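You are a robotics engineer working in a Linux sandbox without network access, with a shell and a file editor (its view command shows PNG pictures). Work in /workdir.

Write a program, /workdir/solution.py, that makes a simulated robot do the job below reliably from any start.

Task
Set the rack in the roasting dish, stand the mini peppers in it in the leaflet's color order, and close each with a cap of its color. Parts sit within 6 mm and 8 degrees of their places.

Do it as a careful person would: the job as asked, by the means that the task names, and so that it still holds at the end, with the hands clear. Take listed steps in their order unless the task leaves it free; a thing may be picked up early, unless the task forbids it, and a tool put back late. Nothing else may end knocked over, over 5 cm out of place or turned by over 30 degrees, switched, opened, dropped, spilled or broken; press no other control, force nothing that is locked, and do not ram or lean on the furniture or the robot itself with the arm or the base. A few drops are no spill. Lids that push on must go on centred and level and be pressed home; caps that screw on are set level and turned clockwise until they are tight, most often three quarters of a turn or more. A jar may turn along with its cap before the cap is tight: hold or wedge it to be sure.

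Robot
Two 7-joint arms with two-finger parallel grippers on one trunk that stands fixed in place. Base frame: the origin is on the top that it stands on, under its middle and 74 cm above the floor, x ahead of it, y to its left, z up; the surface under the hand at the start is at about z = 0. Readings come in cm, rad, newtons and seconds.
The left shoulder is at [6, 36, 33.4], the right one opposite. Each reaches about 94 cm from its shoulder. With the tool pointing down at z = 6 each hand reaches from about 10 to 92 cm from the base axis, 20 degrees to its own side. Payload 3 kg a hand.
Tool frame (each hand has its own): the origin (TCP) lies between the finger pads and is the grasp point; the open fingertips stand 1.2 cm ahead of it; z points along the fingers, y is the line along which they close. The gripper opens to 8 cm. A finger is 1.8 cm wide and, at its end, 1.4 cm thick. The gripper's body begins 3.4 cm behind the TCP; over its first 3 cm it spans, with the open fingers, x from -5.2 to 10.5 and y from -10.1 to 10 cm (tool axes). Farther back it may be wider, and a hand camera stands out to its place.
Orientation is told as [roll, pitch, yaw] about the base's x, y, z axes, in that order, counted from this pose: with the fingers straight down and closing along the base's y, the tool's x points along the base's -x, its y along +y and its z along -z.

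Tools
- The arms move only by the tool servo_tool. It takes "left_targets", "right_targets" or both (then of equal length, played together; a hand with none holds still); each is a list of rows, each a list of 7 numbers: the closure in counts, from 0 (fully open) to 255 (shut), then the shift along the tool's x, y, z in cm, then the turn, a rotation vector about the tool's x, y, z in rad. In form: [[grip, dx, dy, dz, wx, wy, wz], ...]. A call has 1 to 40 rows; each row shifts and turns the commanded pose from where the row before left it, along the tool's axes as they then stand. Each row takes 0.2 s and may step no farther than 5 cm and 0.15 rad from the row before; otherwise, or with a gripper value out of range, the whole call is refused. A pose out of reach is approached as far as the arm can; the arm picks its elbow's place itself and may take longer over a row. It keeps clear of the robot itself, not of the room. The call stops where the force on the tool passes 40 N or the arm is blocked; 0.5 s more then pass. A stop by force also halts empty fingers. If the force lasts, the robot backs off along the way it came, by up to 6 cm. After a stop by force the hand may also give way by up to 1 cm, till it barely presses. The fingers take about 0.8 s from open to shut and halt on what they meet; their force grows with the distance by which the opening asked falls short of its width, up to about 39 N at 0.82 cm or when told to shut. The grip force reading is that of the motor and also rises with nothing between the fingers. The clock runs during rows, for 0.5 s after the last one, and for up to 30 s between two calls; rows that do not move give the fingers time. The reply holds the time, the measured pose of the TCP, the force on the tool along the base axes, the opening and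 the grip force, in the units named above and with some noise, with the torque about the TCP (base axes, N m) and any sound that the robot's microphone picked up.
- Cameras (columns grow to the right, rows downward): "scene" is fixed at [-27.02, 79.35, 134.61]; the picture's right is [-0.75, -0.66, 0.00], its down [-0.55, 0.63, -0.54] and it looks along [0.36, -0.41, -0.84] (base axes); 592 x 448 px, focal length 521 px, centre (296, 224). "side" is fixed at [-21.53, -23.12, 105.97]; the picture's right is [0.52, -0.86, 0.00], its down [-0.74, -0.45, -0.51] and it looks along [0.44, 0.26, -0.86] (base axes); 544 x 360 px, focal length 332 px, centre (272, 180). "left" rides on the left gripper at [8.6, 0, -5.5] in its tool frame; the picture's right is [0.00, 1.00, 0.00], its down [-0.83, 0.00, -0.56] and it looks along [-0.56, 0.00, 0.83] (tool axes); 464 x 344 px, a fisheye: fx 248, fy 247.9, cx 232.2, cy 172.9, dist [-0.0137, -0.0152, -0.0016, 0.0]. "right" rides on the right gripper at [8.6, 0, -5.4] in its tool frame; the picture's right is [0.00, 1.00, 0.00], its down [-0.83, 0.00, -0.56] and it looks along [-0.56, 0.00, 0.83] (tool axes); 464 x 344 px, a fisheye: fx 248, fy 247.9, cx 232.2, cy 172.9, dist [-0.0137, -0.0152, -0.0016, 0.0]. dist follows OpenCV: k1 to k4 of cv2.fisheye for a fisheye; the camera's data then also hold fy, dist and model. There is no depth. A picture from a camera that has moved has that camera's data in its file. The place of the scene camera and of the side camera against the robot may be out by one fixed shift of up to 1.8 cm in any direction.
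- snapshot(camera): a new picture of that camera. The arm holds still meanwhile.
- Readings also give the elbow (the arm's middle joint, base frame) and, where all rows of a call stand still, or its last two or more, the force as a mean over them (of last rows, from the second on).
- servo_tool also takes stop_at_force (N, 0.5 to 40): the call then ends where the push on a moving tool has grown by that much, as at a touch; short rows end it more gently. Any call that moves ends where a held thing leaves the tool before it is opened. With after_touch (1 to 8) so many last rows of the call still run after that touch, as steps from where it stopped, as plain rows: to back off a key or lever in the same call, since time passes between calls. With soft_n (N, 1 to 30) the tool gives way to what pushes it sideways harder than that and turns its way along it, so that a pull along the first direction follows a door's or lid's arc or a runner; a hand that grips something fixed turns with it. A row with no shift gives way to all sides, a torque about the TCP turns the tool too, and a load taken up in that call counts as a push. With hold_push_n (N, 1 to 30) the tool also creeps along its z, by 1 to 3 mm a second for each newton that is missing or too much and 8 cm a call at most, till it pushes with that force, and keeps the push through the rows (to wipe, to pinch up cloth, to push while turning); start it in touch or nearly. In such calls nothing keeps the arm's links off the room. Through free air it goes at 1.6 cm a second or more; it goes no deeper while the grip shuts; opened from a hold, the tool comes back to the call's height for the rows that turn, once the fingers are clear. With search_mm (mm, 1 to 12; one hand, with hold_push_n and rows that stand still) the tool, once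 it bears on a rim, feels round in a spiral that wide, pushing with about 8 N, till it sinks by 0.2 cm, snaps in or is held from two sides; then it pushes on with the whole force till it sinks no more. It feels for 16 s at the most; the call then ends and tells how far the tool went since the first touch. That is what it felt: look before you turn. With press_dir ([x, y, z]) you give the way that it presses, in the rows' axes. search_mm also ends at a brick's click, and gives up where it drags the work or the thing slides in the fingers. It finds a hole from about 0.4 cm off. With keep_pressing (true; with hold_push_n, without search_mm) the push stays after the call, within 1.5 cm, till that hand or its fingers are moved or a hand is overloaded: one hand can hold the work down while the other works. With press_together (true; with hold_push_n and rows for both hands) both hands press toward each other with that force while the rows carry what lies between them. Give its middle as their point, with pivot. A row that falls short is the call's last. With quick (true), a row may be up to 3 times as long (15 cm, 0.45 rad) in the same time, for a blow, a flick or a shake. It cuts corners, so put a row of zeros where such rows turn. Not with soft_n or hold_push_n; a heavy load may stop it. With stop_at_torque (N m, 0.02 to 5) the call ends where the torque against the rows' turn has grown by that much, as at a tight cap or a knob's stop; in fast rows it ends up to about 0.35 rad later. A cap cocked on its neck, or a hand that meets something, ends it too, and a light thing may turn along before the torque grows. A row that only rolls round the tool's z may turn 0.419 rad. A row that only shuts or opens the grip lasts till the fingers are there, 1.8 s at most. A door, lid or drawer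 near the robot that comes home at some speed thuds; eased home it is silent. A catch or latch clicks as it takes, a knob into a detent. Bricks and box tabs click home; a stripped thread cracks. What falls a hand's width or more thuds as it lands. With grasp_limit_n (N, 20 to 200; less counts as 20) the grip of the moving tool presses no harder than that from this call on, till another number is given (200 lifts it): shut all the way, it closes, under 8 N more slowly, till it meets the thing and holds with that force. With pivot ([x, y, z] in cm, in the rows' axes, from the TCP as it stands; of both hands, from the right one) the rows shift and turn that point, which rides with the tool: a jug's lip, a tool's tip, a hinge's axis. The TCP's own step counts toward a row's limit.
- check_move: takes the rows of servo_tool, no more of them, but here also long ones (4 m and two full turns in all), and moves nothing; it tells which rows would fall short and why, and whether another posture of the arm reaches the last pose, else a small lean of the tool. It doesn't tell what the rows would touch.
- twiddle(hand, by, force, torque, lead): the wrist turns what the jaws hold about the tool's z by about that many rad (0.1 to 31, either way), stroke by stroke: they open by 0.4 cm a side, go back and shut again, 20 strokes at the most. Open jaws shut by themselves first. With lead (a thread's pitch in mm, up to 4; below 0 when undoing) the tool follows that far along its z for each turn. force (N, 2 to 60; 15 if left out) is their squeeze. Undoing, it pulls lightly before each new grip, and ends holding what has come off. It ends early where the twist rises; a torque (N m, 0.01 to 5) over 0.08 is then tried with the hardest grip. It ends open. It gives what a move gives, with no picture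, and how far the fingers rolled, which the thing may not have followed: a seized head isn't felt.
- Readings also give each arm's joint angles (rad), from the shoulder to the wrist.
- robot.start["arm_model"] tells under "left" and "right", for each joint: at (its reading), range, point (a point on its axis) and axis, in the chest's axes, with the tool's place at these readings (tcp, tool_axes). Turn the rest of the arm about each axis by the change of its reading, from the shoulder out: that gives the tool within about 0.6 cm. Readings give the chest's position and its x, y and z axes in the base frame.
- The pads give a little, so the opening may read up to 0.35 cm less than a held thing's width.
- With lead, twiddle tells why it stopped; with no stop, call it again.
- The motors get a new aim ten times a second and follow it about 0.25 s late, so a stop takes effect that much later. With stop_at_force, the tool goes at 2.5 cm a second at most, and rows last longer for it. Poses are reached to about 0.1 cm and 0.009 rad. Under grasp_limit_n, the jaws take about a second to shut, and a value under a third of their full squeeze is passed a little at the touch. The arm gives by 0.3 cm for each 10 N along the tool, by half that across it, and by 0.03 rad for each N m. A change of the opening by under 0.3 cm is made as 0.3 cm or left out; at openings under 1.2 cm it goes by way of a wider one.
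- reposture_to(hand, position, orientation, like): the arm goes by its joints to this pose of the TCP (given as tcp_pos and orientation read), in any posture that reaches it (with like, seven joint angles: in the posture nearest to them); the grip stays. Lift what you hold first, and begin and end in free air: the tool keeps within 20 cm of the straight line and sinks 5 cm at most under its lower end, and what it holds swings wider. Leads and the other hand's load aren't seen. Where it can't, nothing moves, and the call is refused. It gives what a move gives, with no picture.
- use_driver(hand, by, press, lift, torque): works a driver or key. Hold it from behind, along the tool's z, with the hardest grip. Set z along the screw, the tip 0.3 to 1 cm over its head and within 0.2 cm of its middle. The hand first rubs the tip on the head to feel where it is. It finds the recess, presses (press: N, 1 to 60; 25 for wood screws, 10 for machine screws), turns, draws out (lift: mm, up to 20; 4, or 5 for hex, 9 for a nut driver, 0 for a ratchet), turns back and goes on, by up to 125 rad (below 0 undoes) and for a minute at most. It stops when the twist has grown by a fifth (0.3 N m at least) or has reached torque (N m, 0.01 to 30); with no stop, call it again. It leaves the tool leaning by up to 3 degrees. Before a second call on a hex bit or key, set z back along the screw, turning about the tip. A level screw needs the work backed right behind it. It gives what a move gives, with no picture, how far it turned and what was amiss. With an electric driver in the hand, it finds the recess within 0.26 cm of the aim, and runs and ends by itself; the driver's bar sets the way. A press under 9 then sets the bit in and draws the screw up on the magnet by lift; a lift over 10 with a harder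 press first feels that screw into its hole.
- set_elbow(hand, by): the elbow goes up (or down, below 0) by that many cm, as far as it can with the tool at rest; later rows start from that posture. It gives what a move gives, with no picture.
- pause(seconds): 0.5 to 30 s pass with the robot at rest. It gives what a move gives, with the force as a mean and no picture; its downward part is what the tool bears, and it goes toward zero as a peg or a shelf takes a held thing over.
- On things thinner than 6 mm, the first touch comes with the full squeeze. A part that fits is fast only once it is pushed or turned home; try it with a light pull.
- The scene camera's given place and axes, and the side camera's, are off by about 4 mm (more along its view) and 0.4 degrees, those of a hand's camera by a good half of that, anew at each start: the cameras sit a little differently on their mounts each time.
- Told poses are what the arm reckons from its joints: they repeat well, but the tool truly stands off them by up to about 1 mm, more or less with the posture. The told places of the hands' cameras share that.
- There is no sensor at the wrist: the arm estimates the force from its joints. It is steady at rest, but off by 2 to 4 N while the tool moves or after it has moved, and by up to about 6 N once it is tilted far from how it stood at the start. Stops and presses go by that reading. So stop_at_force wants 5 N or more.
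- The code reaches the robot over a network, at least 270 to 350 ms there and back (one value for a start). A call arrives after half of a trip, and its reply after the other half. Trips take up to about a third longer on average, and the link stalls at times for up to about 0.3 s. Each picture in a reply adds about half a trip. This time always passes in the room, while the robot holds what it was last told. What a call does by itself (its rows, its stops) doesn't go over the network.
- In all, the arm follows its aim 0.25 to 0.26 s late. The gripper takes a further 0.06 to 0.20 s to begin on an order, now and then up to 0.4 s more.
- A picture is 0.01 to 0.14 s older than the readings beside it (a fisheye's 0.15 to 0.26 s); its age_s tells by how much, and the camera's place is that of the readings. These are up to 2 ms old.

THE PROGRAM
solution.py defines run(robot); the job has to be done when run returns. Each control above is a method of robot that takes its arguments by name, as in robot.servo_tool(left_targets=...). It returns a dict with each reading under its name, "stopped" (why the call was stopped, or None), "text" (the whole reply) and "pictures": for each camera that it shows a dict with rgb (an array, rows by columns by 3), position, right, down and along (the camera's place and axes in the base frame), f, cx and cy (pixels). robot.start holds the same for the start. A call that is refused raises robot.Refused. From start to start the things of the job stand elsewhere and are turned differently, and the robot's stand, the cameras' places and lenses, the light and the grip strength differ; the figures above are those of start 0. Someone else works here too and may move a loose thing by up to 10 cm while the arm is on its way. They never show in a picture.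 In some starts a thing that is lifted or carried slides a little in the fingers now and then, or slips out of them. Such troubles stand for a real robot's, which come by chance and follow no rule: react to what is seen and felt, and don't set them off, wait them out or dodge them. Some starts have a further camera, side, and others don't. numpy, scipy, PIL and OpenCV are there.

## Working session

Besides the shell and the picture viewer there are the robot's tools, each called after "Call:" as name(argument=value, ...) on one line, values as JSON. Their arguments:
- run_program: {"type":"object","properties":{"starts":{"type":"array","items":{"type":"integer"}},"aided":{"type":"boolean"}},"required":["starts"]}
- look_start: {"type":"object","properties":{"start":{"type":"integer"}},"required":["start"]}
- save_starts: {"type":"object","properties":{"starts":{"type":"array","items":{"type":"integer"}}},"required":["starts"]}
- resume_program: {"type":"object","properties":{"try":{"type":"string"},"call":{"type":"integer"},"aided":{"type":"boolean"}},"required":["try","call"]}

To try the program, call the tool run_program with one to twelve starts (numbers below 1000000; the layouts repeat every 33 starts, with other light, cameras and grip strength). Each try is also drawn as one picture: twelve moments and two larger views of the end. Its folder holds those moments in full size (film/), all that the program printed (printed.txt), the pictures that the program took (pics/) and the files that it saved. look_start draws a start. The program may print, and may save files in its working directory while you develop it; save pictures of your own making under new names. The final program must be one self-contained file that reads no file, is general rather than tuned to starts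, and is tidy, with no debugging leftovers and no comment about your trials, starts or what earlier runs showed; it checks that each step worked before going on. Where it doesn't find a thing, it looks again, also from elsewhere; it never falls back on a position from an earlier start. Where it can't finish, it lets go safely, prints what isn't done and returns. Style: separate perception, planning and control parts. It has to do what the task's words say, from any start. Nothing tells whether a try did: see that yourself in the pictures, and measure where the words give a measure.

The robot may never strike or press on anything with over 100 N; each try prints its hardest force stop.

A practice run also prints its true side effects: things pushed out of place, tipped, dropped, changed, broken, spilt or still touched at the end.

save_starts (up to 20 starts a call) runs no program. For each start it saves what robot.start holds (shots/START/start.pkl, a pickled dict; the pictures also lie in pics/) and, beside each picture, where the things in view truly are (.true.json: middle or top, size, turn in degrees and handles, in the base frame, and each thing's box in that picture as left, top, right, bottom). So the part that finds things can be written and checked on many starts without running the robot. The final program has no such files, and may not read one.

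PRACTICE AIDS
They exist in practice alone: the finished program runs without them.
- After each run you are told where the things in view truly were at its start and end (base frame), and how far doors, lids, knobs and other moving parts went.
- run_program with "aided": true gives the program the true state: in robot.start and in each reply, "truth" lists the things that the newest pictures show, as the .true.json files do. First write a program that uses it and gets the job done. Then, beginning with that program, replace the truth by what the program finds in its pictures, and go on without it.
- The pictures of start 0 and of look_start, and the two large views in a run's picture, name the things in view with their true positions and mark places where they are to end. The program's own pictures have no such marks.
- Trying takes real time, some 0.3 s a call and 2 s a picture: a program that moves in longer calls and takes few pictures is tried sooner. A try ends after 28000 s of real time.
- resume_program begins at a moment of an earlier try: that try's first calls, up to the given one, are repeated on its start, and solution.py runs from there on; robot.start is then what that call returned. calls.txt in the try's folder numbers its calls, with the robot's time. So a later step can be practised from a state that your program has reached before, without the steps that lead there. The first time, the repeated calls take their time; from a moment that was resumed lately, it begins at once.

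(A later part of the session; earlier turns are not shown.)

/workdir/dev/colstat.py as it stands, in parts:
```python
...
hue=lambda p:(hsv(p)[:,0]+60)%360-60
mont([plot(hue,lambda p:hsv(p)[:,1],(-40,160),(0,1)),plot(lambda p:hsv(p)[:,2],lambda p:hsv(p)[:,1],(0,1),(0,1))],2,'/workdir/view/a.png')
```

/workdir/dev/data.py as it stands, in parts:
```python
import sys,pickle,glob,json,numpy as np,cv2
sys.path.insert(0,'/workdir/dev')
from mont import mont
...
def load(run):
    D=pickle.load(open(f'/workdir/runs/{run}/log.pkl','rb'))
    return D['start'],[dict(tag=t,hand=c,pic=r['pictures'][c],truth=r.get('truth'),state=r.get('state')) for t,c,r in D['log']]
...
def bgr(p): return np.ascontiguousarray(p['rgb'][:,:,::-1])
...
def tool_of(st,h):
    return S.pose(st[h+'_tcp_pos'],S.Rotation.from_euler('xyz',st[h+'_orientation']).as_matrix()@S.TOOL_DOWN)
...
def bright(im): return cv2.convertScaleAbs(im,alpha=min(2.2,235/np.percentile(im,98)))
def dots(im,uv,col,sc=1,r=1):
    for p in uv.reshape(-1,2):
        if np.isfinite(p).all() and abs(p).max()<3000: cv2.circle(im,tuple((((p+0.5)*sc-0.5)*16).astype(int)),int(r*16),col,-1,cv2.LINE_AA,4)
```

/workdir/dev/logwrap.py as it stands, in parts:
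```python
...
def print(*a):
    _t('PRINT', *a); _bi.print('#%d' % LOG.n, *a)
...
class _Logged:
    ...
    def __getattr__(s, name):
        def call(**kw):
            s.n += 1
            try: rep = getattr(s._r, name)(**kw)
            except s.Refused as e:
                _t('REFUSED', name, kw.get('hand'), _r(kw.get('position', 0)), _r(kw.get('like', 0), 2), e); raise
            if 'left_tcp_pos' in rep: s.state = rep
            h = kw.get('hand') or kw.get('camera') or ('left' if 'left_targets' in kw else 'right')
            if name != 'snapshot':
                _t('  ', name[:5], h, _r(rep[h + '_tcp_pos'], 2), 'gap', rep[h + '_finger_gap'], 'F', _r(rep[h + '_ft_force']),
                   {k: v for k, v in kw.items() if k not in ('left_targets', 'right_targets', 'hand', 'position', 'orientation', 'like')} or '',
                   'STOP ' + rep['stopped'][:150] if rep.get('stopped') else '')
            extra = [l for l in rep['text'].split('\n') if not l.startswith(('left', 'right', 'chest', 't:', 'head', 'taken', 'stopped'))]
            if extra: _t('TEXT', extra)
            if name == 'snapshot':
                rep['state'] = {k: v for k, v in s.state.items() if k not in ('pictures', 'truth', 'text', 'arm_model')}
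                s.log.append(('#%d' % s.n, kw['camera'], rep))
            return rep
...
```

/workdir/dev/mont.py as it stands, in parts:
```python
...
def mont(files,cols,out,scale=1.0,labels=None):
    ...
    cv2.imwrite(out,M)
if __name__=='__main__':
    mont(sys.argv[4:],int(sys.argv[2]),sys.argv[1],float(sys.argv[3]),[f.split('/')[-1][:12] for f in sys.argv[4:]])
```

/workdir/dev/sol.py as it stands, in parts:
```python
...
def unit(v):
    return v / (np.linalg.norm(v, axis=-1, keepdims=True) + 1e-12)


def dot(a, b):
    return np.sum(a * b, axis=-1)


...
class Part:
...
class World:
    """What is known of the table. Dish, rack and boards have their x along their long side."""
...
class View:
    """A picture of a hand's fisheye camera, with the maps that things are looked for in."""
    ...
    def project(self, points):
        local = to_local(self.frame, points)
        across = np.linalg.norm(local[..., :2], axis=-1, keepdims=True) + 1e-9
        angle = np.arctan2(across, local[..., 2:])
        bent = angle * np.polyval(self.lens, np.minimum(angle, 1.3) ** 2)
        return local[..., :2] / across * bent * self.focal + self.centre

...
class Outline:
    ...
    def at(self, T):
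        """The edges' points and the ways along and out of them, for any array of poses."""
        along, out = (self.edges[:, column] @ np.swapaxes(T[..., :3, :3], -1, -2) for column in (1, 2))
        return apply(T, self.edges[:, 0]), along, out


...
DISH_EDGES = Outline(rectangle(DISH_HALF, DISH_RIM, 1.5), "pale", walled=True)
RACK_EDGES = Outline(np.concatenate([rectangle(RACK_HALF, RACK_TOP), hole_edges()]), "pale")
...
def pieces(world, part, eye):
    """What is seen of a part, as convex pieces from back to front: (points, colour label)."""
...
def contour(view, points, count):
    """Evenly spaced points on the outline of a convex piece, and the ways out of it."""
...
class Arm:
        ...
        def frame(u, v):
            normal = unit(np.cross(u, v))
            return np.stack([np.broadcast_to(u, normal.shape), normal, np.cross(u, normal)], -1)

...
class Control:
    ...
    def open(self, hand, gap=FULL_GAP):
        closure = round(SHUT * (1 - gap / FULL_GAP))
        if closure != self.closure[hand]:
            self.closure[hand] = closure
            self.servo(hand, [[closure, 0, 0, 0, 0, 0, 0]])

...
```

View /workdir/runs/009_start0/film.png

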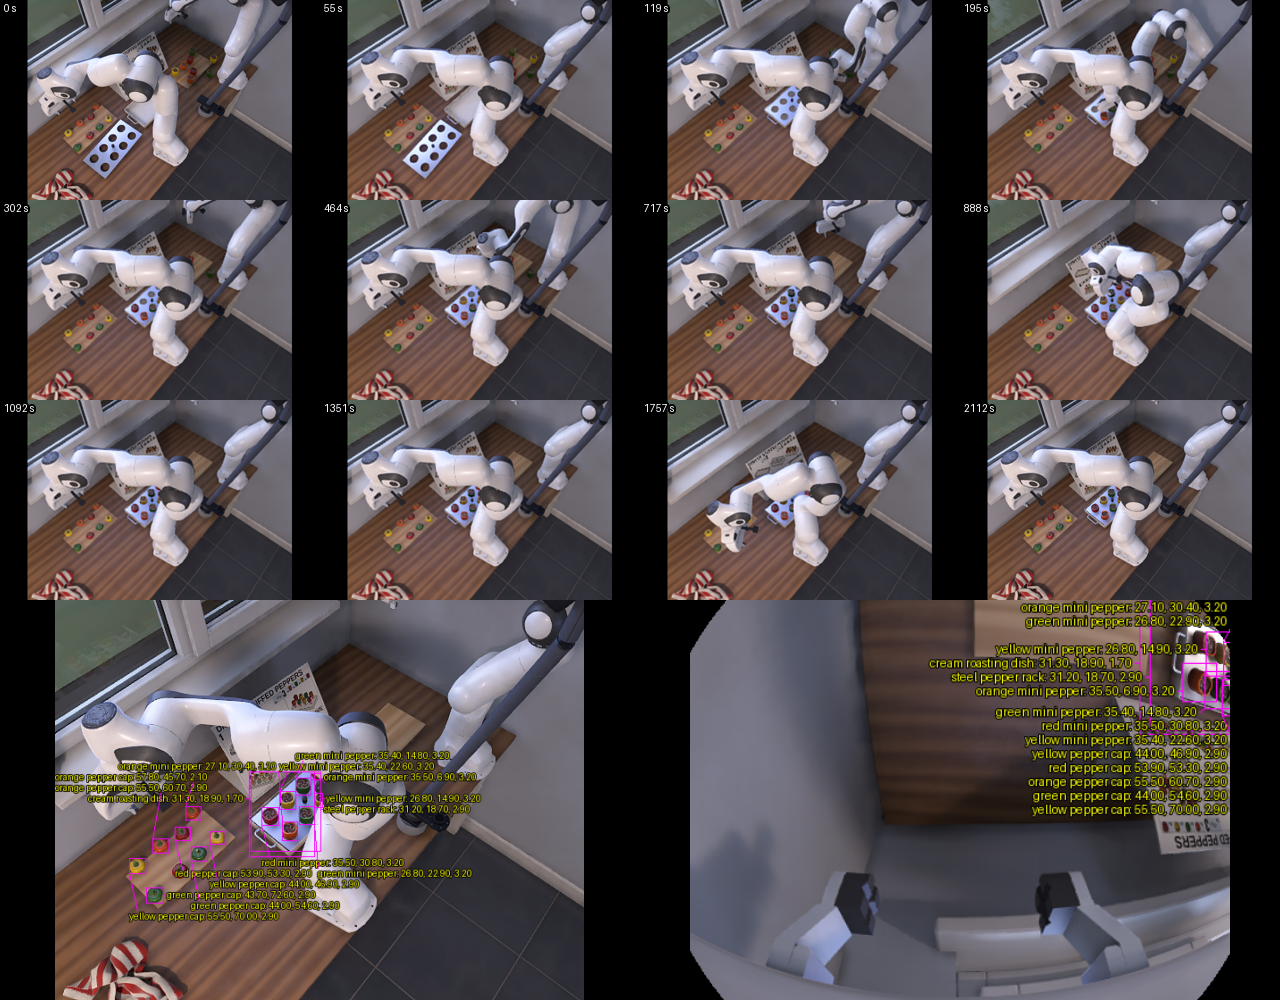

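```bash
cd /workdir && head -150 runs/009_start0/trace.txt | cut -c1-200
```

```text
#1 t2 c0    repos right [34.58, -27.95, 33.69] gap 8.0 F [1.4, -0.9, -0.9]  
#3 t5 c0    repos left [36.56, 17.93, 33.68] gap 8.0 F [0.9, 0.4, 0.8]  
#5 t8 c0    repos left [36.56, 62.03, 33.65] gap 8.0 F [-2.4, -1.7, 1.6]  
#7 t15 c4    repos right [42.03, -41.8, 43.46] gap 8.0 F [-0.2, 1.1, -0.1]  
#8 t17 c4    repos left [34.15, 18.56, 21.67] gap 8.0 F [0.6, -0.6, 2.9]  
#10 t20 c4    repos left [32.85, 15.92, 21.72] gap 8.0 F [-1.6, 0.0, 0.9]  
#12 t23 c4    repos left [32.8, 21.21, 21.7] gap 8.0 F [-0.5, -0.2, 1.7]  
#14 t26 c4    repos left [42.0, 61.09, 43.44] gap 8.0 F [0.6, 0.2, 2.4]  
#15 t30 c4    repos right [34.36, 18.83, 21.77] gap 8.0 F [-0.1, -0.1, -0.4]  
#17 t34 c4    repos right [32.85, 16.22, 21.64] gap 8.0 F [0.1, -0.3, -0.7]  
#19 t37 c4    repos right [32.87, 21.5, 21.7] gap 8.0 F [0.2, 1.1, -1.1]  
#21 t40 c4    repos right [42.21, -4.06, 21.95] gap 8.0 F [1.3, 2.2, 0.2]  
#23 t47 c8    repos right [31.14, -25.06, 23.66] gap 8.0 F [0.8, 0.2, -0.5]  
#24 t47 c9 look -> pic10 8P 6C dish[31.2, 18.93, -90.98] rack[27.18, 57.85, 0.0, -85.09]
#25 t51 c9    repos right [31.14, -21.18, 23.65] gap 8.0 F [-0.6, -1.3, 0.6]  
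#26 t51 c10 look -> pic11 7P 6C dish[31.24, 18.93, -90.83] rack[27.18, 57.85, 0.0, -85.09]
#27 t55 c10    repos right [42.06, -41.69, 43.39] gap 8.0 F [1.0, -0.7, -1.2]  
#28 t57 c10    repos left [45.48, 60.1, 23.7] gap 8.0 F [-1.5, -0.2, 1.5]  
#29 t57 c11 look -> pic12 6P 8C dish[31.24, 18.93, -90.83] rack[27.23, 58.18, 0.0, -85.12]
#30 t61 c11    repos left [45.53, 56.21, 23.72] gap 8.0 F [-0.9, 1.4, 0.2]  
#31 t61 c11 look -> pic13 6P 8C dish[31.24, 18.93, -90.83] rack[27.26, 58.14, 0.0, -85.08]
#31 t61 c11 survey -> ['orange', 'green', 'yellow', 'red', 'red', 'yellow', 'green', 'orange']
   yellow pepper c[20.55, -38.81, 3.93] tilt2 s0.99 v3
   red pepper c[33.35, -26.61, 3.76] tilt1 s0.98 v3
   red pepper c[24.77, -18.57, 3.71] tilt4 s0.95 v3
   green pepper c[37.28, -34.54, 3.74] tilt4 s0.98 v3
   orange pepper c[22.07, -11.76, 3.76] tilt14 s0.82 v3
   green pepper c[15.06, -26.46, 2.82] tilt1 s0.99 v3
   yellow cap c[43.88, 46.82, 2.16] tilt2 s0.97 v3
   green cap c[43.91, 54.58, 2.05] tilt2 s0.99 v3
   red cap c[43.89, 62.4, 2.13] tilt2 s0.99 v3
   green cap c[43.6, 72.61, 2.09] tilt3 s0.99 v3
   yellow cap c[55.25, 69.96, 2.24] tilt5 s0.95 v3
   orange cap c[55.38, 60.7, 2.07] tilt2 s0.99 v3
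   red cap c[53.72, 53.31, 2.14] tilt4 s0.95 v2
   orange cap c[57.61, 45.66, 1.21] tilt4 s0.99 v2
#31 t61 c12 take steel rack c[27.26, 58.14, 2.4] tilt0 s0.00 v0 | left tcp[27.3, 58.1, 4.4] z[-0.17, -0.01, -0.98] cost0.6 | left tcp[31.3, 18.9, 4.8] z[-0.17, 0.0, -0.98] cost0.6
#32 t64 c12    repos left [27.31, 58.1, 13.37] gap 8.0 F [-0.4, -1.2, 1.2]  
#33 t66 c12    servo left [27.35, 58.1, 13.39] gap 4.1 F [-0.5, -0.8, 1.2]  
#34 t66 c12 look -> pic14 6P 8C dish[31.24, 18.93, -90.83] rack[27.19, 58.11, 0.0, -85.14]
#35 t68 c13    servo left [27.25, 58.17, 10.43] gap 4.1 F [-1.0, -1.0, 1.9]  
#36 t72 c13    servo left [27.29, 58.12, 4.37] gap 4.1 F [-0.8, -1.1, 0.8] {'stop_at_force': 8.0} 
#37 t74 c13    servo left [27.29, 58.12, 4.37] gap 1.76 F [-2.0, -1.6, 1.4] {'grasp_limit_n': 40} 
#38 t76 c13    servo left [27.21, 58.05, 13.4] gap 1.76 F [-1.8, 0.1, -1.9]  
#39 t76 c13 look -> pic15 6P 8C dish[31.24, 18.93, -90.83] LOAD steel rack c[27.12, 58.06, 11.43] tilt0 s0.86 v0 intool[-0.67, 0.04, 4.32]
#39 t76 c13 plan_place -> left tcp[31.3, 18.9, 4.8] z[-0.17, -0.0, -0.98] cost0.7
#40 t79 c13    repos left [31.33, 18.87, 13.77] gap 1.76 F [-1.2, -0.2, -3.2]  
#41 t79 c13 look -> pic16 6P 8C dish[31.24, 18.93, -90.83] LOAD steel rack c[31.26, 18.84, 11.85] tilt0 s0.85 v0 intool[-0.66, -0.01, 4.27]
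#42 t83 c13    repos right [31.21, -1.6, 27.4] gap 8.0 F [0.4, 0.8, -2.2]  
#43 t83 c13 look -> pic17 6P 8C dish[31.24, 18.93, -90.83] LOAD steel rack c[31.28, 18.87, 11.86] tilt0 s0.85 v0 intool[-0.66, -0.01, 4.27]
#43 t83 c13 plan_place -> left tcp[31.3, 19.0, 4.7] z[-0.16, -0.0, -0.99] cost0.3
#44 t85 c13    servo left [31.27, 18.99, 11.64] gap 1.76 F [-1.7, -1.3, -2.4]  
#45 t89 c13    servo left [31.22, 18.95, 4.77] gap 1.76 F [-1.3, -0.8, 0.0] {'stop_at_force': 8.0} 
#45 t89 c13 release steel rack c[31.16, 18.91, 2.85] tilt0 s0.85 v0
#46 t90 c13    servo left [31.2, 18.91, 4.78] gap 2.96 F [-0.8, -1.1, 0.6]  
#47 t92 c13    servo left [31.14, 18.94, 13.72] gap 2.96 F [-1.1, -0.8, -0.2]  
#48 t92 c13 look -> pic18 6P 8C dish[31.16, 18.88, -90.99] rack[31.09, 18.86, 0.4, -90.81]
#48 t92 c13 search 
#49 t96 c13    repos right [42.06, -41.83, 43.42] gap 8.0 F [-0.3, 0.7, -1.0]  
#50 t98 c13    repos left [32.29, 17.96, 25.78] gap 2.96 F [-1.0, -1.1, 0.5]  
#51 t98 c14 look -> pic19 8P 7C dish[31.12, 18.9, -90.95] rack[31.08, 18.89, 0.4, -90.77]
#51 t98 c14 choose 
#51 t98 c15 choose -> hole 7
#51 t98 c15 take orange pepper c[22.13, -11.94, 3.85] tilt8 s0.96 v3 | right tcp[22.3, -12.0, 5.6] z[-0.07, -0.23, -0.97] cost1.2 | right tcp[27.1, 30.9, 5.1] z[-0.33, 0.09, -0.94] cost1.3
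#52 t103 c15    repos left [41.97, 61.09, 43.37] gap 2.96 F [-1.4, 0.0, 2.0]  
#53 t106 c15    repos right [22.31, -11.95, 14.61] gap 8.0 F [1.0, 0.4, 0.1]  
#54 t107 c15    servo right [22.26, -11.97, 14.66] gap 7.3 F [1.2, 0.5, 0.0]  
#55 t107 c16 look -> pic20 8P 7C dish[31.12, 18.9, -90.95] rack[31.08, 18.89, 0.4, -90.77]
#56 t111 c16    repos right [21.96, -11.84, 14.23] gap 7.3 F [1.7, 1.5, 0.0]  
#57 t111 c17 look -> pic21 7P 7C dish[31.12, 18.9, -90.95] rack[31.13, 18.98, 0.4, -90.57]
#58 t115 c17    servo right [22.11, -11.91, 11.42] gap 7.3 F [1.2, -0.4, -0.5]  
#59 t119 c17    servo right [22.13, -12.05, 5.43] gap 7.3 F [0.3, 0.7, -1.1] {'stop_at_force': 8.0} 
#60 t121 c17    servo right [22.13, -12.0, 5.45] gap 4.74 F [0.6, 0.4, -1.3] {'grasp_limit_n': 20} 
#61 t123 c17    servo right [22.08, -12.05, 14.4] gap 4.74 F [1.1, 0.6, -1.8]  
#61 t123 c17 plan_place -> right tcp[26.9, 30.9, 5.1] z[0.13, 0.48, -0.87] cost1.5
#62 t127 c17    repos right [33.97, 16.29, 14.8] gap 4.66 F [2.2, 0.2, -1.5]  
#63 t129 c17    repos right [26.93, 30.92, 14.07] gap 4.66 F [1.5, 0.9, -1.6]  
#64 t129 c18 look -> pic22 6P 7C dish[31.25, 18.95, -90.89] rack[31.13, 18.98, 0.4, -90.57] LOAD orange pepper c[27.03, 31.32, 12.13] tilt4 s0.77 v3 intool[-1.86, -0.0, 4.51]
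#64 t129 c18 plan_place -> right tcp[26.9, 30.7, 5.3] z[0.11, 0.42, -0.9] cost0.5
#65 t130 c18    servo right [26.89, 30.73, 12.3] gap 4.66 F [0.7, 0.8, -0.4]  
#66 t135 c18    servo right [26.84, 30.75, 5.23] gap 4.66 F [1.3, 2.1, -1.2] {'stop_at_force': 8.0} 
#66 t135 c18 release orange pepper c[26.88, 31.03, 3.26] tilt0 s0.77 v3
#67 t136 c18    servo right [26.82, 30.75, 5.31] gap 5.95 F [1.1, 1.4, -1.1]  
#68 t138 c18    servo right [26.82, 30.69, 14.19] gap 5.95 F [0.9, 1.1, -0.9]  
#69 t138 c18 look -> pic23 7P 7C dish[31.24, 18.96, -90.89] rack[31.18, 19.05, 0.4, -90.8]
#69 t138 c18 search 
#70 t143 c18    repos right [49.88, -33.02, 43.05] gap 5.95 F [0.8, 1.4, -0.9]  
#71 t145 c18    repos right [42.0, -41.88, 43.42] gap 5.95 F [-0.2, 0.9, -0.8]  
#72 t148 c18    repos left [32.29, 19.98, 25.78] gap 2.96 F [-0.1, -0.3, 2.1]  
#73 t148 c18 look -> pic24 8P 7C dish[31.17, 18.87, -90.97] rack[31.12, 18.9, 0.4, -90.84]
#73 t148 c18 choose 
#73 t148 c19 choose -> hole 6
#73 t148 c19 take green pepper c[15.09, -26.47, 2.86] tilt0 s0.98 v3 | left tcp[15.3, -26.4, 4.6] z[-0.5, -0.08, -0.86] cost1.7 | left tcp[27.1, 22.9, 5.0] z[-0.43, 0.26, -0.87] cost1.0
#74 t153 c19    repos left [15.31, -26.37, 13.6] gap 2.96 F [-0.5, -0.7, 3.4]  
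#75 t154 c19    servo left [15.28, -26.18, 13.56] gap 7.18 F [-1.8, 9.1, 5.6]  
#76 t154 c19 look -> pic25 8P 7C dish[31.17, 18.87, -90.97] rack[31.12, 18.9, 0.4, -90.84]
#77 t157 c19    servo left [15.21, -26.08, 12.15] gap 6.99 F [1.1, 0.3, 0.2]  STOP stopped in row 2 (left hand): the force on the tool passed its limit at 42 N (the readings are from after the stop) (
#77 t157 c19 TEXT ['stops so far: 1, the hardest at 42 N']
#78 t158 c19    servo left [15.18, -26.04, 12.16] gap 7.3 F [-0.3, 2.6, 3.8] {'stop_at_force': 8.0} STOP stopped in row 2 (left hand): the force on the tool changed by as much as was asked (hand on th
#78 t158 c19 TEXT ['stops so far: 1, the hardest at 42 N']
#79 t160 c19    servo left [15.2, -26.27, 17.35] gap 7.36 F [-0.4, -1.4, 1.3]  
#79 t160 c19 TEXT ['stops so far: 1, the hardest at 42 N']
#80 t160 c19 look -> pic26 8P 7C dish[31.17, 18.87, -90.97] rack[31.12, 18.9, 0.4, -90.84]
#80 t160 c19 PRINT Trying again: a finger touched something on its way to the green pepper.
#80 t160 c19 choose 
#80 t160 c21 choose -> hole 6
#80 t160 c21 take green pepper c[37.28, -34.54, 3.74] tilt4 s0.98 v3 | right tcp[37.2, -34.5, 5.5] z[-0.1, 0.05, -0.99] cost0.7 | right tcp[27.0, 23.0, 5.1] z[-0.17, -0.04, -0.98] cost1.0
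#81 t165 c21    repos left [51.83, 13.59, 28.86] gap 7.36 F [-1.1, -1.3, 1.2]  
#81 t165 c21 TEXT ['stops so far: 1, the hardest at 42 N']
#82 t168 c21    repos left [42.12, 60.96, 43.43] gap 7.36 F [-1.7, -0.9, 2.5]  
#82 t168 c21 TEXT ['stops so far: 1, the hardest at 42 N']
#83 t170 c21    repos right [37.28, -34.49, 14.51] gap 5.95 F [1.6, 1.6, -0.6]  
#83 t170 c21 TEXT ['stops so far: 1, the hardest at 42 N']
#84 t171 c21    servo right [37.25, -34.53, 14.53] gap 7.36 F [1.8, 1.6, -0.3]  
#84 t171 c21 TEXT ['stops so far: 1, the hardest at 42 N']
#85 t171 c21 look -> pic27 8P 7C dish[31.17, 18.87, -90.97] rack[31.12, 18.9, 0.4, -90.84]
#86 t174 c22    servo right [37.12, -34.36, 11.66] gap 7.36 F [0.8, 0.5, 0.8]  
#86 t174 c22 TEXT ['stops so far: 1, the hardest at 42 N']
#87 t178 c22    servo right [37.16, -34.4, 5.59] gap 7.36 F [-0.3, 0.6, 0.2] {'stop_at_force': 8.0} 
#87 t178 c22 TEXT ['stops so far: 1, the hardest at 42 N']
#88 t180 c22    servo right [37.15, -34.4, 5.61] gap 4.8 F [-0.6, 0.8, 0.3] {'grasp_limit_n': 20} 
#88 t180 c22 TEXT ['stops so far: 1, the hardest at 42 N']
#89 t182 c22    servo right [37.09, -34.45, 14.64] gap 4.8 F [0.6, 0.8, -3.4]  
#89 t182 c22 TEXT ['stops so far: 1, the hardest at 42 N']
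#89 t182 c22 plan_place -> right tcp[26.9, 22.9, 5.0] z[-0.16, 0.05, -0.99] cost0.9
#90 t185 c22    repos right [44.48, -14.45, 19.06] gap 4.8 F [-0.2, -1.0, -2.0]  
#90 t185 c22 TEXT ['stops so far: 1, the hardest at 42 N']
#91 t188 c22    repos right [26.98, 22.96, 14.0] gap 4.8 F [2.3, 0.5, -1.8]  
#91 t188 c22 TEXT ['stops so far: 1, the hardest at 42 N']
#92 t188 c22 look -> pic28 7P 6C dish[31.23, 18.91, -90.92] rack[31.11, 19.03, 0.4, -90.82] LOAD green pepper c[26.99, 22.97, 11.93] tilt3 s0.91 v3 intool[-0.66, 0.01, 4.93]
#92 t188 c22 plan_place -> right tcp[26.7, 23.1, 5.4] z[-0.1, 0.03, -0.99] cost0.2
#93 t190 c22    servo right [26.71, 23.12, 12.34] gap 4.8 F [0.9, 0.6, -2.2]  
#93 t190 c22 TEXT ['stops so far: 1, the hardest at 42 N']
#94 t194 c22    servo right [26.68, 23.15, 5.29] gap 4.8 F [0.6, -0.1, -1.2] {'stop_at_force': 8.0} 
#94 t194 c22 TEXT ['stops so far: 1, the hardest at 42 N']
#94 t194 c22 release green pepper c[26.81, 23.14, 3.22] tilt0 s0.91 v3
#95 t195 c22    servo right [26.67, 23.15, 5.31] gap 6.0 F [0.6, -0.1, -0.3]  
#95 t195 c22 TEXT ['stops so far: 1, the hardest at 42 N']
#96 t197 c22    servo right [26.64, 23.17, 14.32] gap 6.0 F [0.2, 1.0, -2.0]  
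#96 t197 c22 TEXT ['stops so far: 1, the hardest at 42 N']
#97 t197 c23 look -> pic29 8P 6C dish[31.27, 18.94, -90.81] rack[31.13, 19.03, 0.4, -90.91]
#97 t197 c23 choose 
#97 t197 c23 choose -> hole 5
#97 t197 c23 take yellow pepper c[20.55, -38.81, 3.93] tilt2 s0.99 v3 | left tcp[20.8, -38.8, 5.6] z[-0.61, -0.22, -0.77] cost2.3 | left tcp[27.0, 15.1, 5.0] z[-0.64, 0.01, -0.77] cost1.4
#98 t202 c23    repos right [42.0, -41.85, 43.43] gap 6.0 F [1.1, 0.9, -1.2]  
#98 t202 c23 TEXT ['stops so far: 1, the hardest at 42 N']
#99 t207 c24    repos left [31.65, 16.45, 39.07] gap 7.36 F [-0.7, -1.6, 3.2]  
#99 t207 c24 TEXT ['stops so far: 1, the hardest at 42 N']
#100 t210 c24    repos left [20.81, -38.72, 14.67] gap 7.36 F [-0.3, -1.3, 3.5]  
#100 t210 c24 TEXT ['stops so far: 1, the hardest at 42 N']
```

```bash
cd /workdir && sed -i "s/'head', 'taken', 'stopped'))\]/'head', 'taken', 'stopped', 'stops so far'))]/" dev/logwrap.py && cat dev/mont.py && cat > dev/ov.py <<'EOF'
"""ov.py RUN cols scale idx... : pictures with the believed world drawn in"""
import sys,pickle,numpy as np,cv2
sys.path.insert(0,'/workdir/dev')
import data; from data import S,dots,bright; from mont import mont
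SH={'pepper':S.PEPPER,'cap':S.CAP,'rack':S.RACK}
_c={}
def getlog(run):
    if run not in _c: _c[run]=pickle.load(open(f'/workdir/runs/{run}/log.pkl','rb'))
    return _c[run]
def mkworld(d):
    W=S.World(corner=d['corner'],leaflet=d['leaflet'],order=d['order'],dish=d['dish'],rack=d['rack'],boards=list(d['boards']))
    W.parts=[S.Part(SH[s],c,T,[],sc) for s,c,T,sc,n in d['parts']]
    return W
def worldat(D,i):
    ks=[k for k in D['worlds'] if k<=i]; return D['worlds'][max(ks) if ks else min(D['worlds'])]
def mkview(D,i):
    t,h,r=D['log'][i];st=r['state'];d=worldat(D,i)
    v=S.View(r['pictures'][h],h,data.tool_of(st,h),st[h+'_finger_gap'],d['mounts'][h]);v.bgr=data.bgr(r['pictures'][h]);v.tag=t;v.state=st
    return v
COL={'red':(255,0,255),'orange':(0,200,255),'yellow':(255,255,255),'green':(255,255,0)}
def draw(W,v,load=None,sc=2):
    im=cv2.resize(bright(v.bgr),None,fx=sc,fy=sc,interpolation=cv2.INTER_CUBIC)
    if W.dish is not None: dots(im,v.project(S.DISH_EDGES.at(W.dish)[0]),(255,0,0),sc)
    if W.rack is not None: dots(im,v.project(S.RACK_EDGES.at(W.rack)[0]),(0,255,0),sc)
    for p in W.parts+([load] if load else []):
        if p.shape is S.RACK: dots(im,v.project(S.RACK_EDGES.at(p.pose)[0]),(0,255,0),sc);continue
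        if S.dot(S.unit(p.centre-v.eye),v.frame[:3,2])<0.3: continue
        for pts,l in S.pieces(W,p,v.eye): dots(im,v.project(S.contour(v,pts,24)[0]),COL[p.colour],sc,0.8)
        u=v.project(p.centre)*sc;cv2.putText(im,'%s%.2f'%(p.shape.name[0],p.score),(int(u[0])-18,int(u[1])),0,0.42,(255,255,255),1,cv2.LINE_AA)
    return im
def show(run,idx,cols,scale,out='/workdir/view/a.png'):
    D=getlog(run);ims=[]
    for i in idx:
        d=worldat(D,i);W=mkworld(d);l=d['load']
        ims.append(draw(W,mkview(D,i),l and S.Part(SH[l[0]],l[1],l[2],[],l[3])))
    mont(ims,cols,out,scale/2,[f'{i} {D["log"][i][0]} {D["log"][i][1]}' for i in idx])
if __name__=='__main__': show(sys.argv[1],[int(a) for a in sys.argv[4:]],int(sys.argv[2]),float(sys.argv[3]))
EOF
export OMP_NUM_THREADS=1; python3 dev/ov.py 009_start0 3 1.4 10 11 12 20 21 22 23 25 26; ls runs/009_start0/film
```

```text
import cv2,sys,numpy as np
def mont(files,cols,out,scale=1.0,labels=None):
    ims=[]
    for k,f in enumerate(files):
        im=cv2.imread(f) if isinstance(f,str) else f
        if im is None: continue
        im=cv2.resize(im,None,fx=scale,fy=scale,interpolation=cv2.INTER_CUBIC if scale>1 else cv2.INTER_AREA)
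        if labels: cv2.putText(im,str(labels[k]),(4,18),0,0.6,(0,255,255),2)
        ims.append(im)
    h=max(i.shape[0] for i in ims); w=max(i.shape[1] for i in ims)
    rows=(len(ims)+cols-1)//cols
    M=np.zeros((rows*h,cols*w,3),np.uint8)
    for k,i in enumerate(ims):
        M[k//cols*h:k//cols*h+i.shape[0],k%cols*w:k%cols*w+i.shape[1]]=i
    cv2.imwrite(out,M)
if __name__=='__main__':
    mont(sys.argv[4:],int(sys.argv[2]),sys.argv[1],float(sys.argv[3]),[f.split('/')[-1][:12] for f in sys.argv[4:]])
00_0s.png
01_55s.png
02_119s.png
03_195s.png
04_302s.png
05_464s.png
06_717s.png
07_888s.png
08_1092s.png
09_1351s.png
10_1757s.png
11_2112s.png
```

View /workdir/view/a.png

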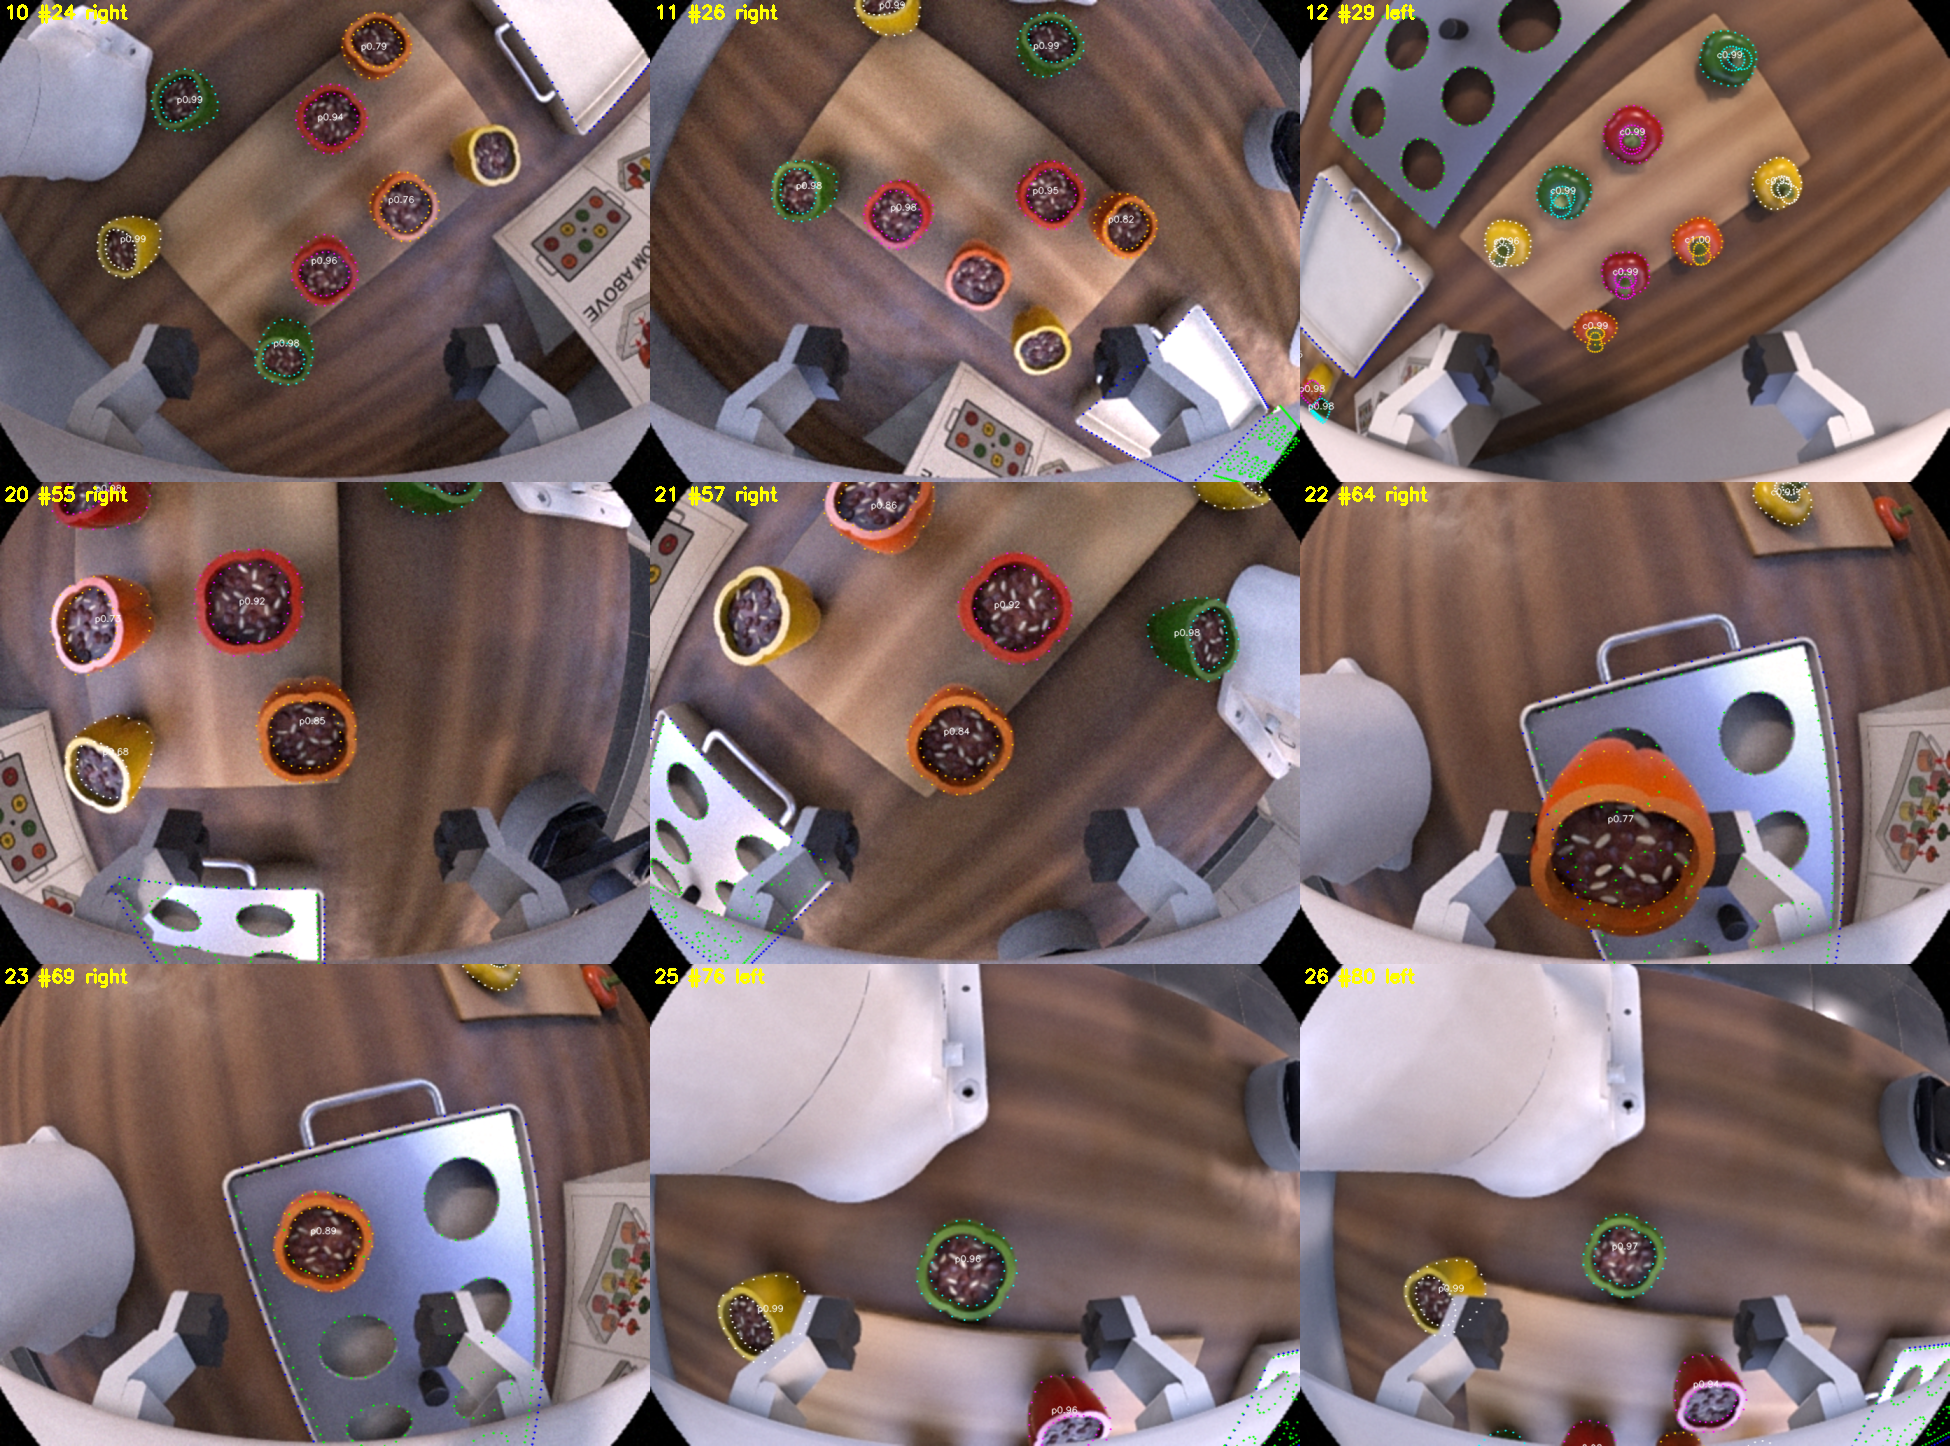

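```bash
cd /workdir && export OMP_NUM_THREADS=1; cat > /tmp/a.py <<'EOF'
import sys;sys.path.insert(0,'/workdir/dev')
from ov import *
np.set_printoptions(precision=2,suppress=True)
D=getlog('009_start0')
for i in (24,25,26):
    st=D['log'][i][2]['state'];T=data.tool_of(st,'left');F=np.array(st['left_ft_force']);M=np.array(st['left_torque'])
    print(i,F,M,st['left_joint angles'],st['right_joint angles']);
    if i==25:
        print(T);r=np.cross(F,M)/(F@F)*100;print('closest pt',r+T[:3,3],'in tool',r@T[:3,:3],'dir',S.unit(F),S.unit(F)@T[:3,:3])
EOF
python3 /tmp/a.py; grep -n "STOP\|PRINT\|REFUSED" runs/009_start0/trace.txt | cut -c1-170 | head -40; sed -n 74,80p runs/009_start0/calls.txt | cut -c1-300
```

```text
24 [-0.1 -0.3  2.1] [0.05 0.1  0.02] [-0.072, -0.66, 0.478, 2.808, 0.602, 1.178, 0.749] [-0.01, -0.625, -0.117, 2.398, -0.072, 1.361, -0.094]
25 [-1.8  9.1  5.6] [ 0.02 -0.16 -0.27] [0.497, 0.803, 0.906, 1.876, -0.11, 0.801, 1.478] [-0.01, -0.625, -0.117, 2.398, -0.072, 1.361, -0.094]
[[ -0.85  -0.14  -0.5   15.28]
 [ -0.12   0.99  -0.08 -26.18]
 [  0.51  -0.    -0.86  13.56]
 [  0.     0.     0.     1.  ]]
closest pt [ 13.95 -26.5   13.65] in tool [ 1.22 -0.13  0.61] dir [-0.17  0.84  0.52] [ 0.3   0.85 -0.43]
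26 [-0.4 -1.4  1.3] [ 0.11  0.05 -0.2 ] [0.466, 0.723, 0.946, 1.899, -0.058, 0.815, 1.484] [-0.01, -0.625, -0.117, 2.398, -0.072, 1.361, -0.094]
97:#77 t157 c19    servo left [15.21, -26.08, 12.15] gap 6.99 F [1.1, 0.3, 0.2]  STOP stopped in row 2 (left hand): the force on the tool passed its limit at 42 N (the re
99:#78 t158 c19    servo left [15.18, -26.04, 12.16] gap 7.3 F [-0.3, 2.6, 3.8] {'stop_at_force': 8.0} STOP stopped in row 2 (left hand): the force on the tool changed by
104:#80 t160 c19 PRINT Trying again: a finger touched something on its way to the green pepper.
214:#129 t271 c31 PRINT Trying again: the yellow pepper is not where it was.
266:#160 t327 c41 REFUSED reposture_to left [15.3, -26.5, 13.6] [0.43, 1.01, 1.07, 1.73, -0.42, 1.04, 1.49] it found no way there; nothing moved
269:#162 t331 c41 REFUSED reposture_to left [15.3, -26.5, 13.6] [0.43, 1.01, 1.07, 1.73, -0.42, 1.04, 1.49] it found no way there; nothing moved
272:#164 t333 c41 REFUSED reposture_to left [15.3, -26.5, 13.6] [0.43, 1.01, 1.07, 1.73, -0.42, 1.04, 1.49] it found no way there; nothing moved
275:#166 t336 c41 REFUSED reposture_to left [15.3, -26.5, 13.6] [0.43, 1.01, 1.07, 1.73, -0.42, 1.04, 1.49] it found no way there; nothing moved
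278:#168 t337 c41 REFUSED reposture_to left [15.3, -26.5, 13.6] [0.43, 1.01, 1.07, 1.73, -0.42, 1.04, 1.49] it found no way there; nothing moved
279:#168 t337 c41 PRINT Trying again: the left arm found no free way.
365:#207 t423 c50 PRINT Trying again: the orange pepper is not where it was.
470:#257 t529 c62 PRINT Trying again: a finger touched something on its way to the green pepper.
484:#263 t538 c63 PRINT Trying again: a finger touched something on its way to the green pepper.
501:#271 t550 c65 PRINT Trying again: a finger touched something on its way to the green pepper.
505:#272 t550 c66 REFUSED reposture_to left [15.2, -26.5, 13.5] [0.42, 0.93, 1.06, 1.84, -0.56, 0.89, -1.37] it found no way there; nothing moved
508:#274 t553 c66 REFUSED reposture_to left [15.2, -26.5, 13.5] [0.42, 0.93, 1.06, 1.84, -0.56, 0.89, -1.37] it found no way there; nothing moved
511:#276 t554 c66 REFUSED reposture_to left [15.2, -26.5, 13.5] [0.42, 0.93, 1.06, 1.84, -0.56, 0.89, -1.37] it found no way there; nothing moved
514:#278 t556 c66 REFUSED reposture_to left [15.2, -26.5, 13.5] [0.42, 0.93, 1.06, 1.84, -0.56, 0.89, -1.37] it found no way there; nothing moved
517:#280 t558 c66 REFUSED reposture_to left [15.2, -26.5, 13.5] [0.42, 0.93, 1.06, 1.84, -0.56, 0.89, -1.37] it found no way there; nothing moved
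518:#280 t558 c66 PRINT Trying again: the left arm found no free way.
532:#286 t567 c67 PRINT Trying again: a finger touched something on its way to the green pepper.
546:#292 t576 c68 PRINT Trying again: a finger touched something on its way to the green pepper.
563:#300 t588 c70 PRINT Trying again: a finger touched something on its way to the green pepper.
580:#308 t600 c72 PRINT Trying again: a finger touched something on its way to the green pepper.
626:#328 t644 c78 PRINT Trying again: the orange pepper is not where it was.
710:#370 t735 c94 PRINT Trying again: the orange pepper is not where it was.
796:#417 t838 c113 PRINT Trying again: no pepper can be brought to its place.
853:#450 t913 c135 PRINT Trying again: the red pepper can't be taken as it lies.
870:#457 t930 c140 PRINT Trying again: the orange pepper is not where it was.
929:#491 t1008 c160 PRINT Trying again: the red pepper can't be taken as it lies.
986:#524 t1079 c178 PRINT Trying again: the red pepper is not where it was.
1038:#555 t1144 c194 PRINT Trying again: no pepper can be brought to its place.
1114:#598 t1233 c210    servo left [35.55, 30.78, 10.4] gap 4.72 F [-1.1, 0.6, 0.8] {'stop_at_force': 8.0} STOP stopped in row 7 (left hand): the force on the tool change
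1123:#601 t1237 c211 PRINT Trying again: the red pepper could not be set down there.
1130:#604 t1243 c212    servo left [30.44, 60.01, 11.8] gap 3.02 F [-1.3, -1.3, 2.1]  STOP stopped in row 6 (left hand): the held thing left the tool; the commanded pose 
1136:#606 t1249 c212 PRINT Trying again: the red pepper slipped out of the fingers.
1173:#625 t1286 c217 REFUSED reposture_to left [50.7, 28.1, 41.6] [0.47, -0.66, -0.25, 2.72, 1.31, 0.26, -1.73] it found no way there; nothing moved
1174:#626 t1286 c217 REFUSED reposture_to left [45.2, 32.7, 36.7] [0.03, -0.68, -0.17, 2.77, 0.9, 0.85, -1.47] it found no way there; nothing moved
1175:#627 t1286 c217 REFUSED reposture_to left [44.6, 33.1, 28.8] [0.35, -0.65, -0.37, 2.94, 1.53, 0.4, -1.02] it found no way there; nothing moved
1176:#628 t1286 c217 REFUSED reposture_to left [46.1, 32.9, 51.9] [0.2, -0.95, -0.03, 2.77, 1.47, 0.24, -1.29] it found no way there; nothing moved
74 152.8 s reposture_to
75 154.2 s servo_tool
76 154.5 s snapshot
77 156.6 s servo_tool
78 157.8 s servo_tool
79 159.5 s servo_tool
80 159.8 s snapshot
```

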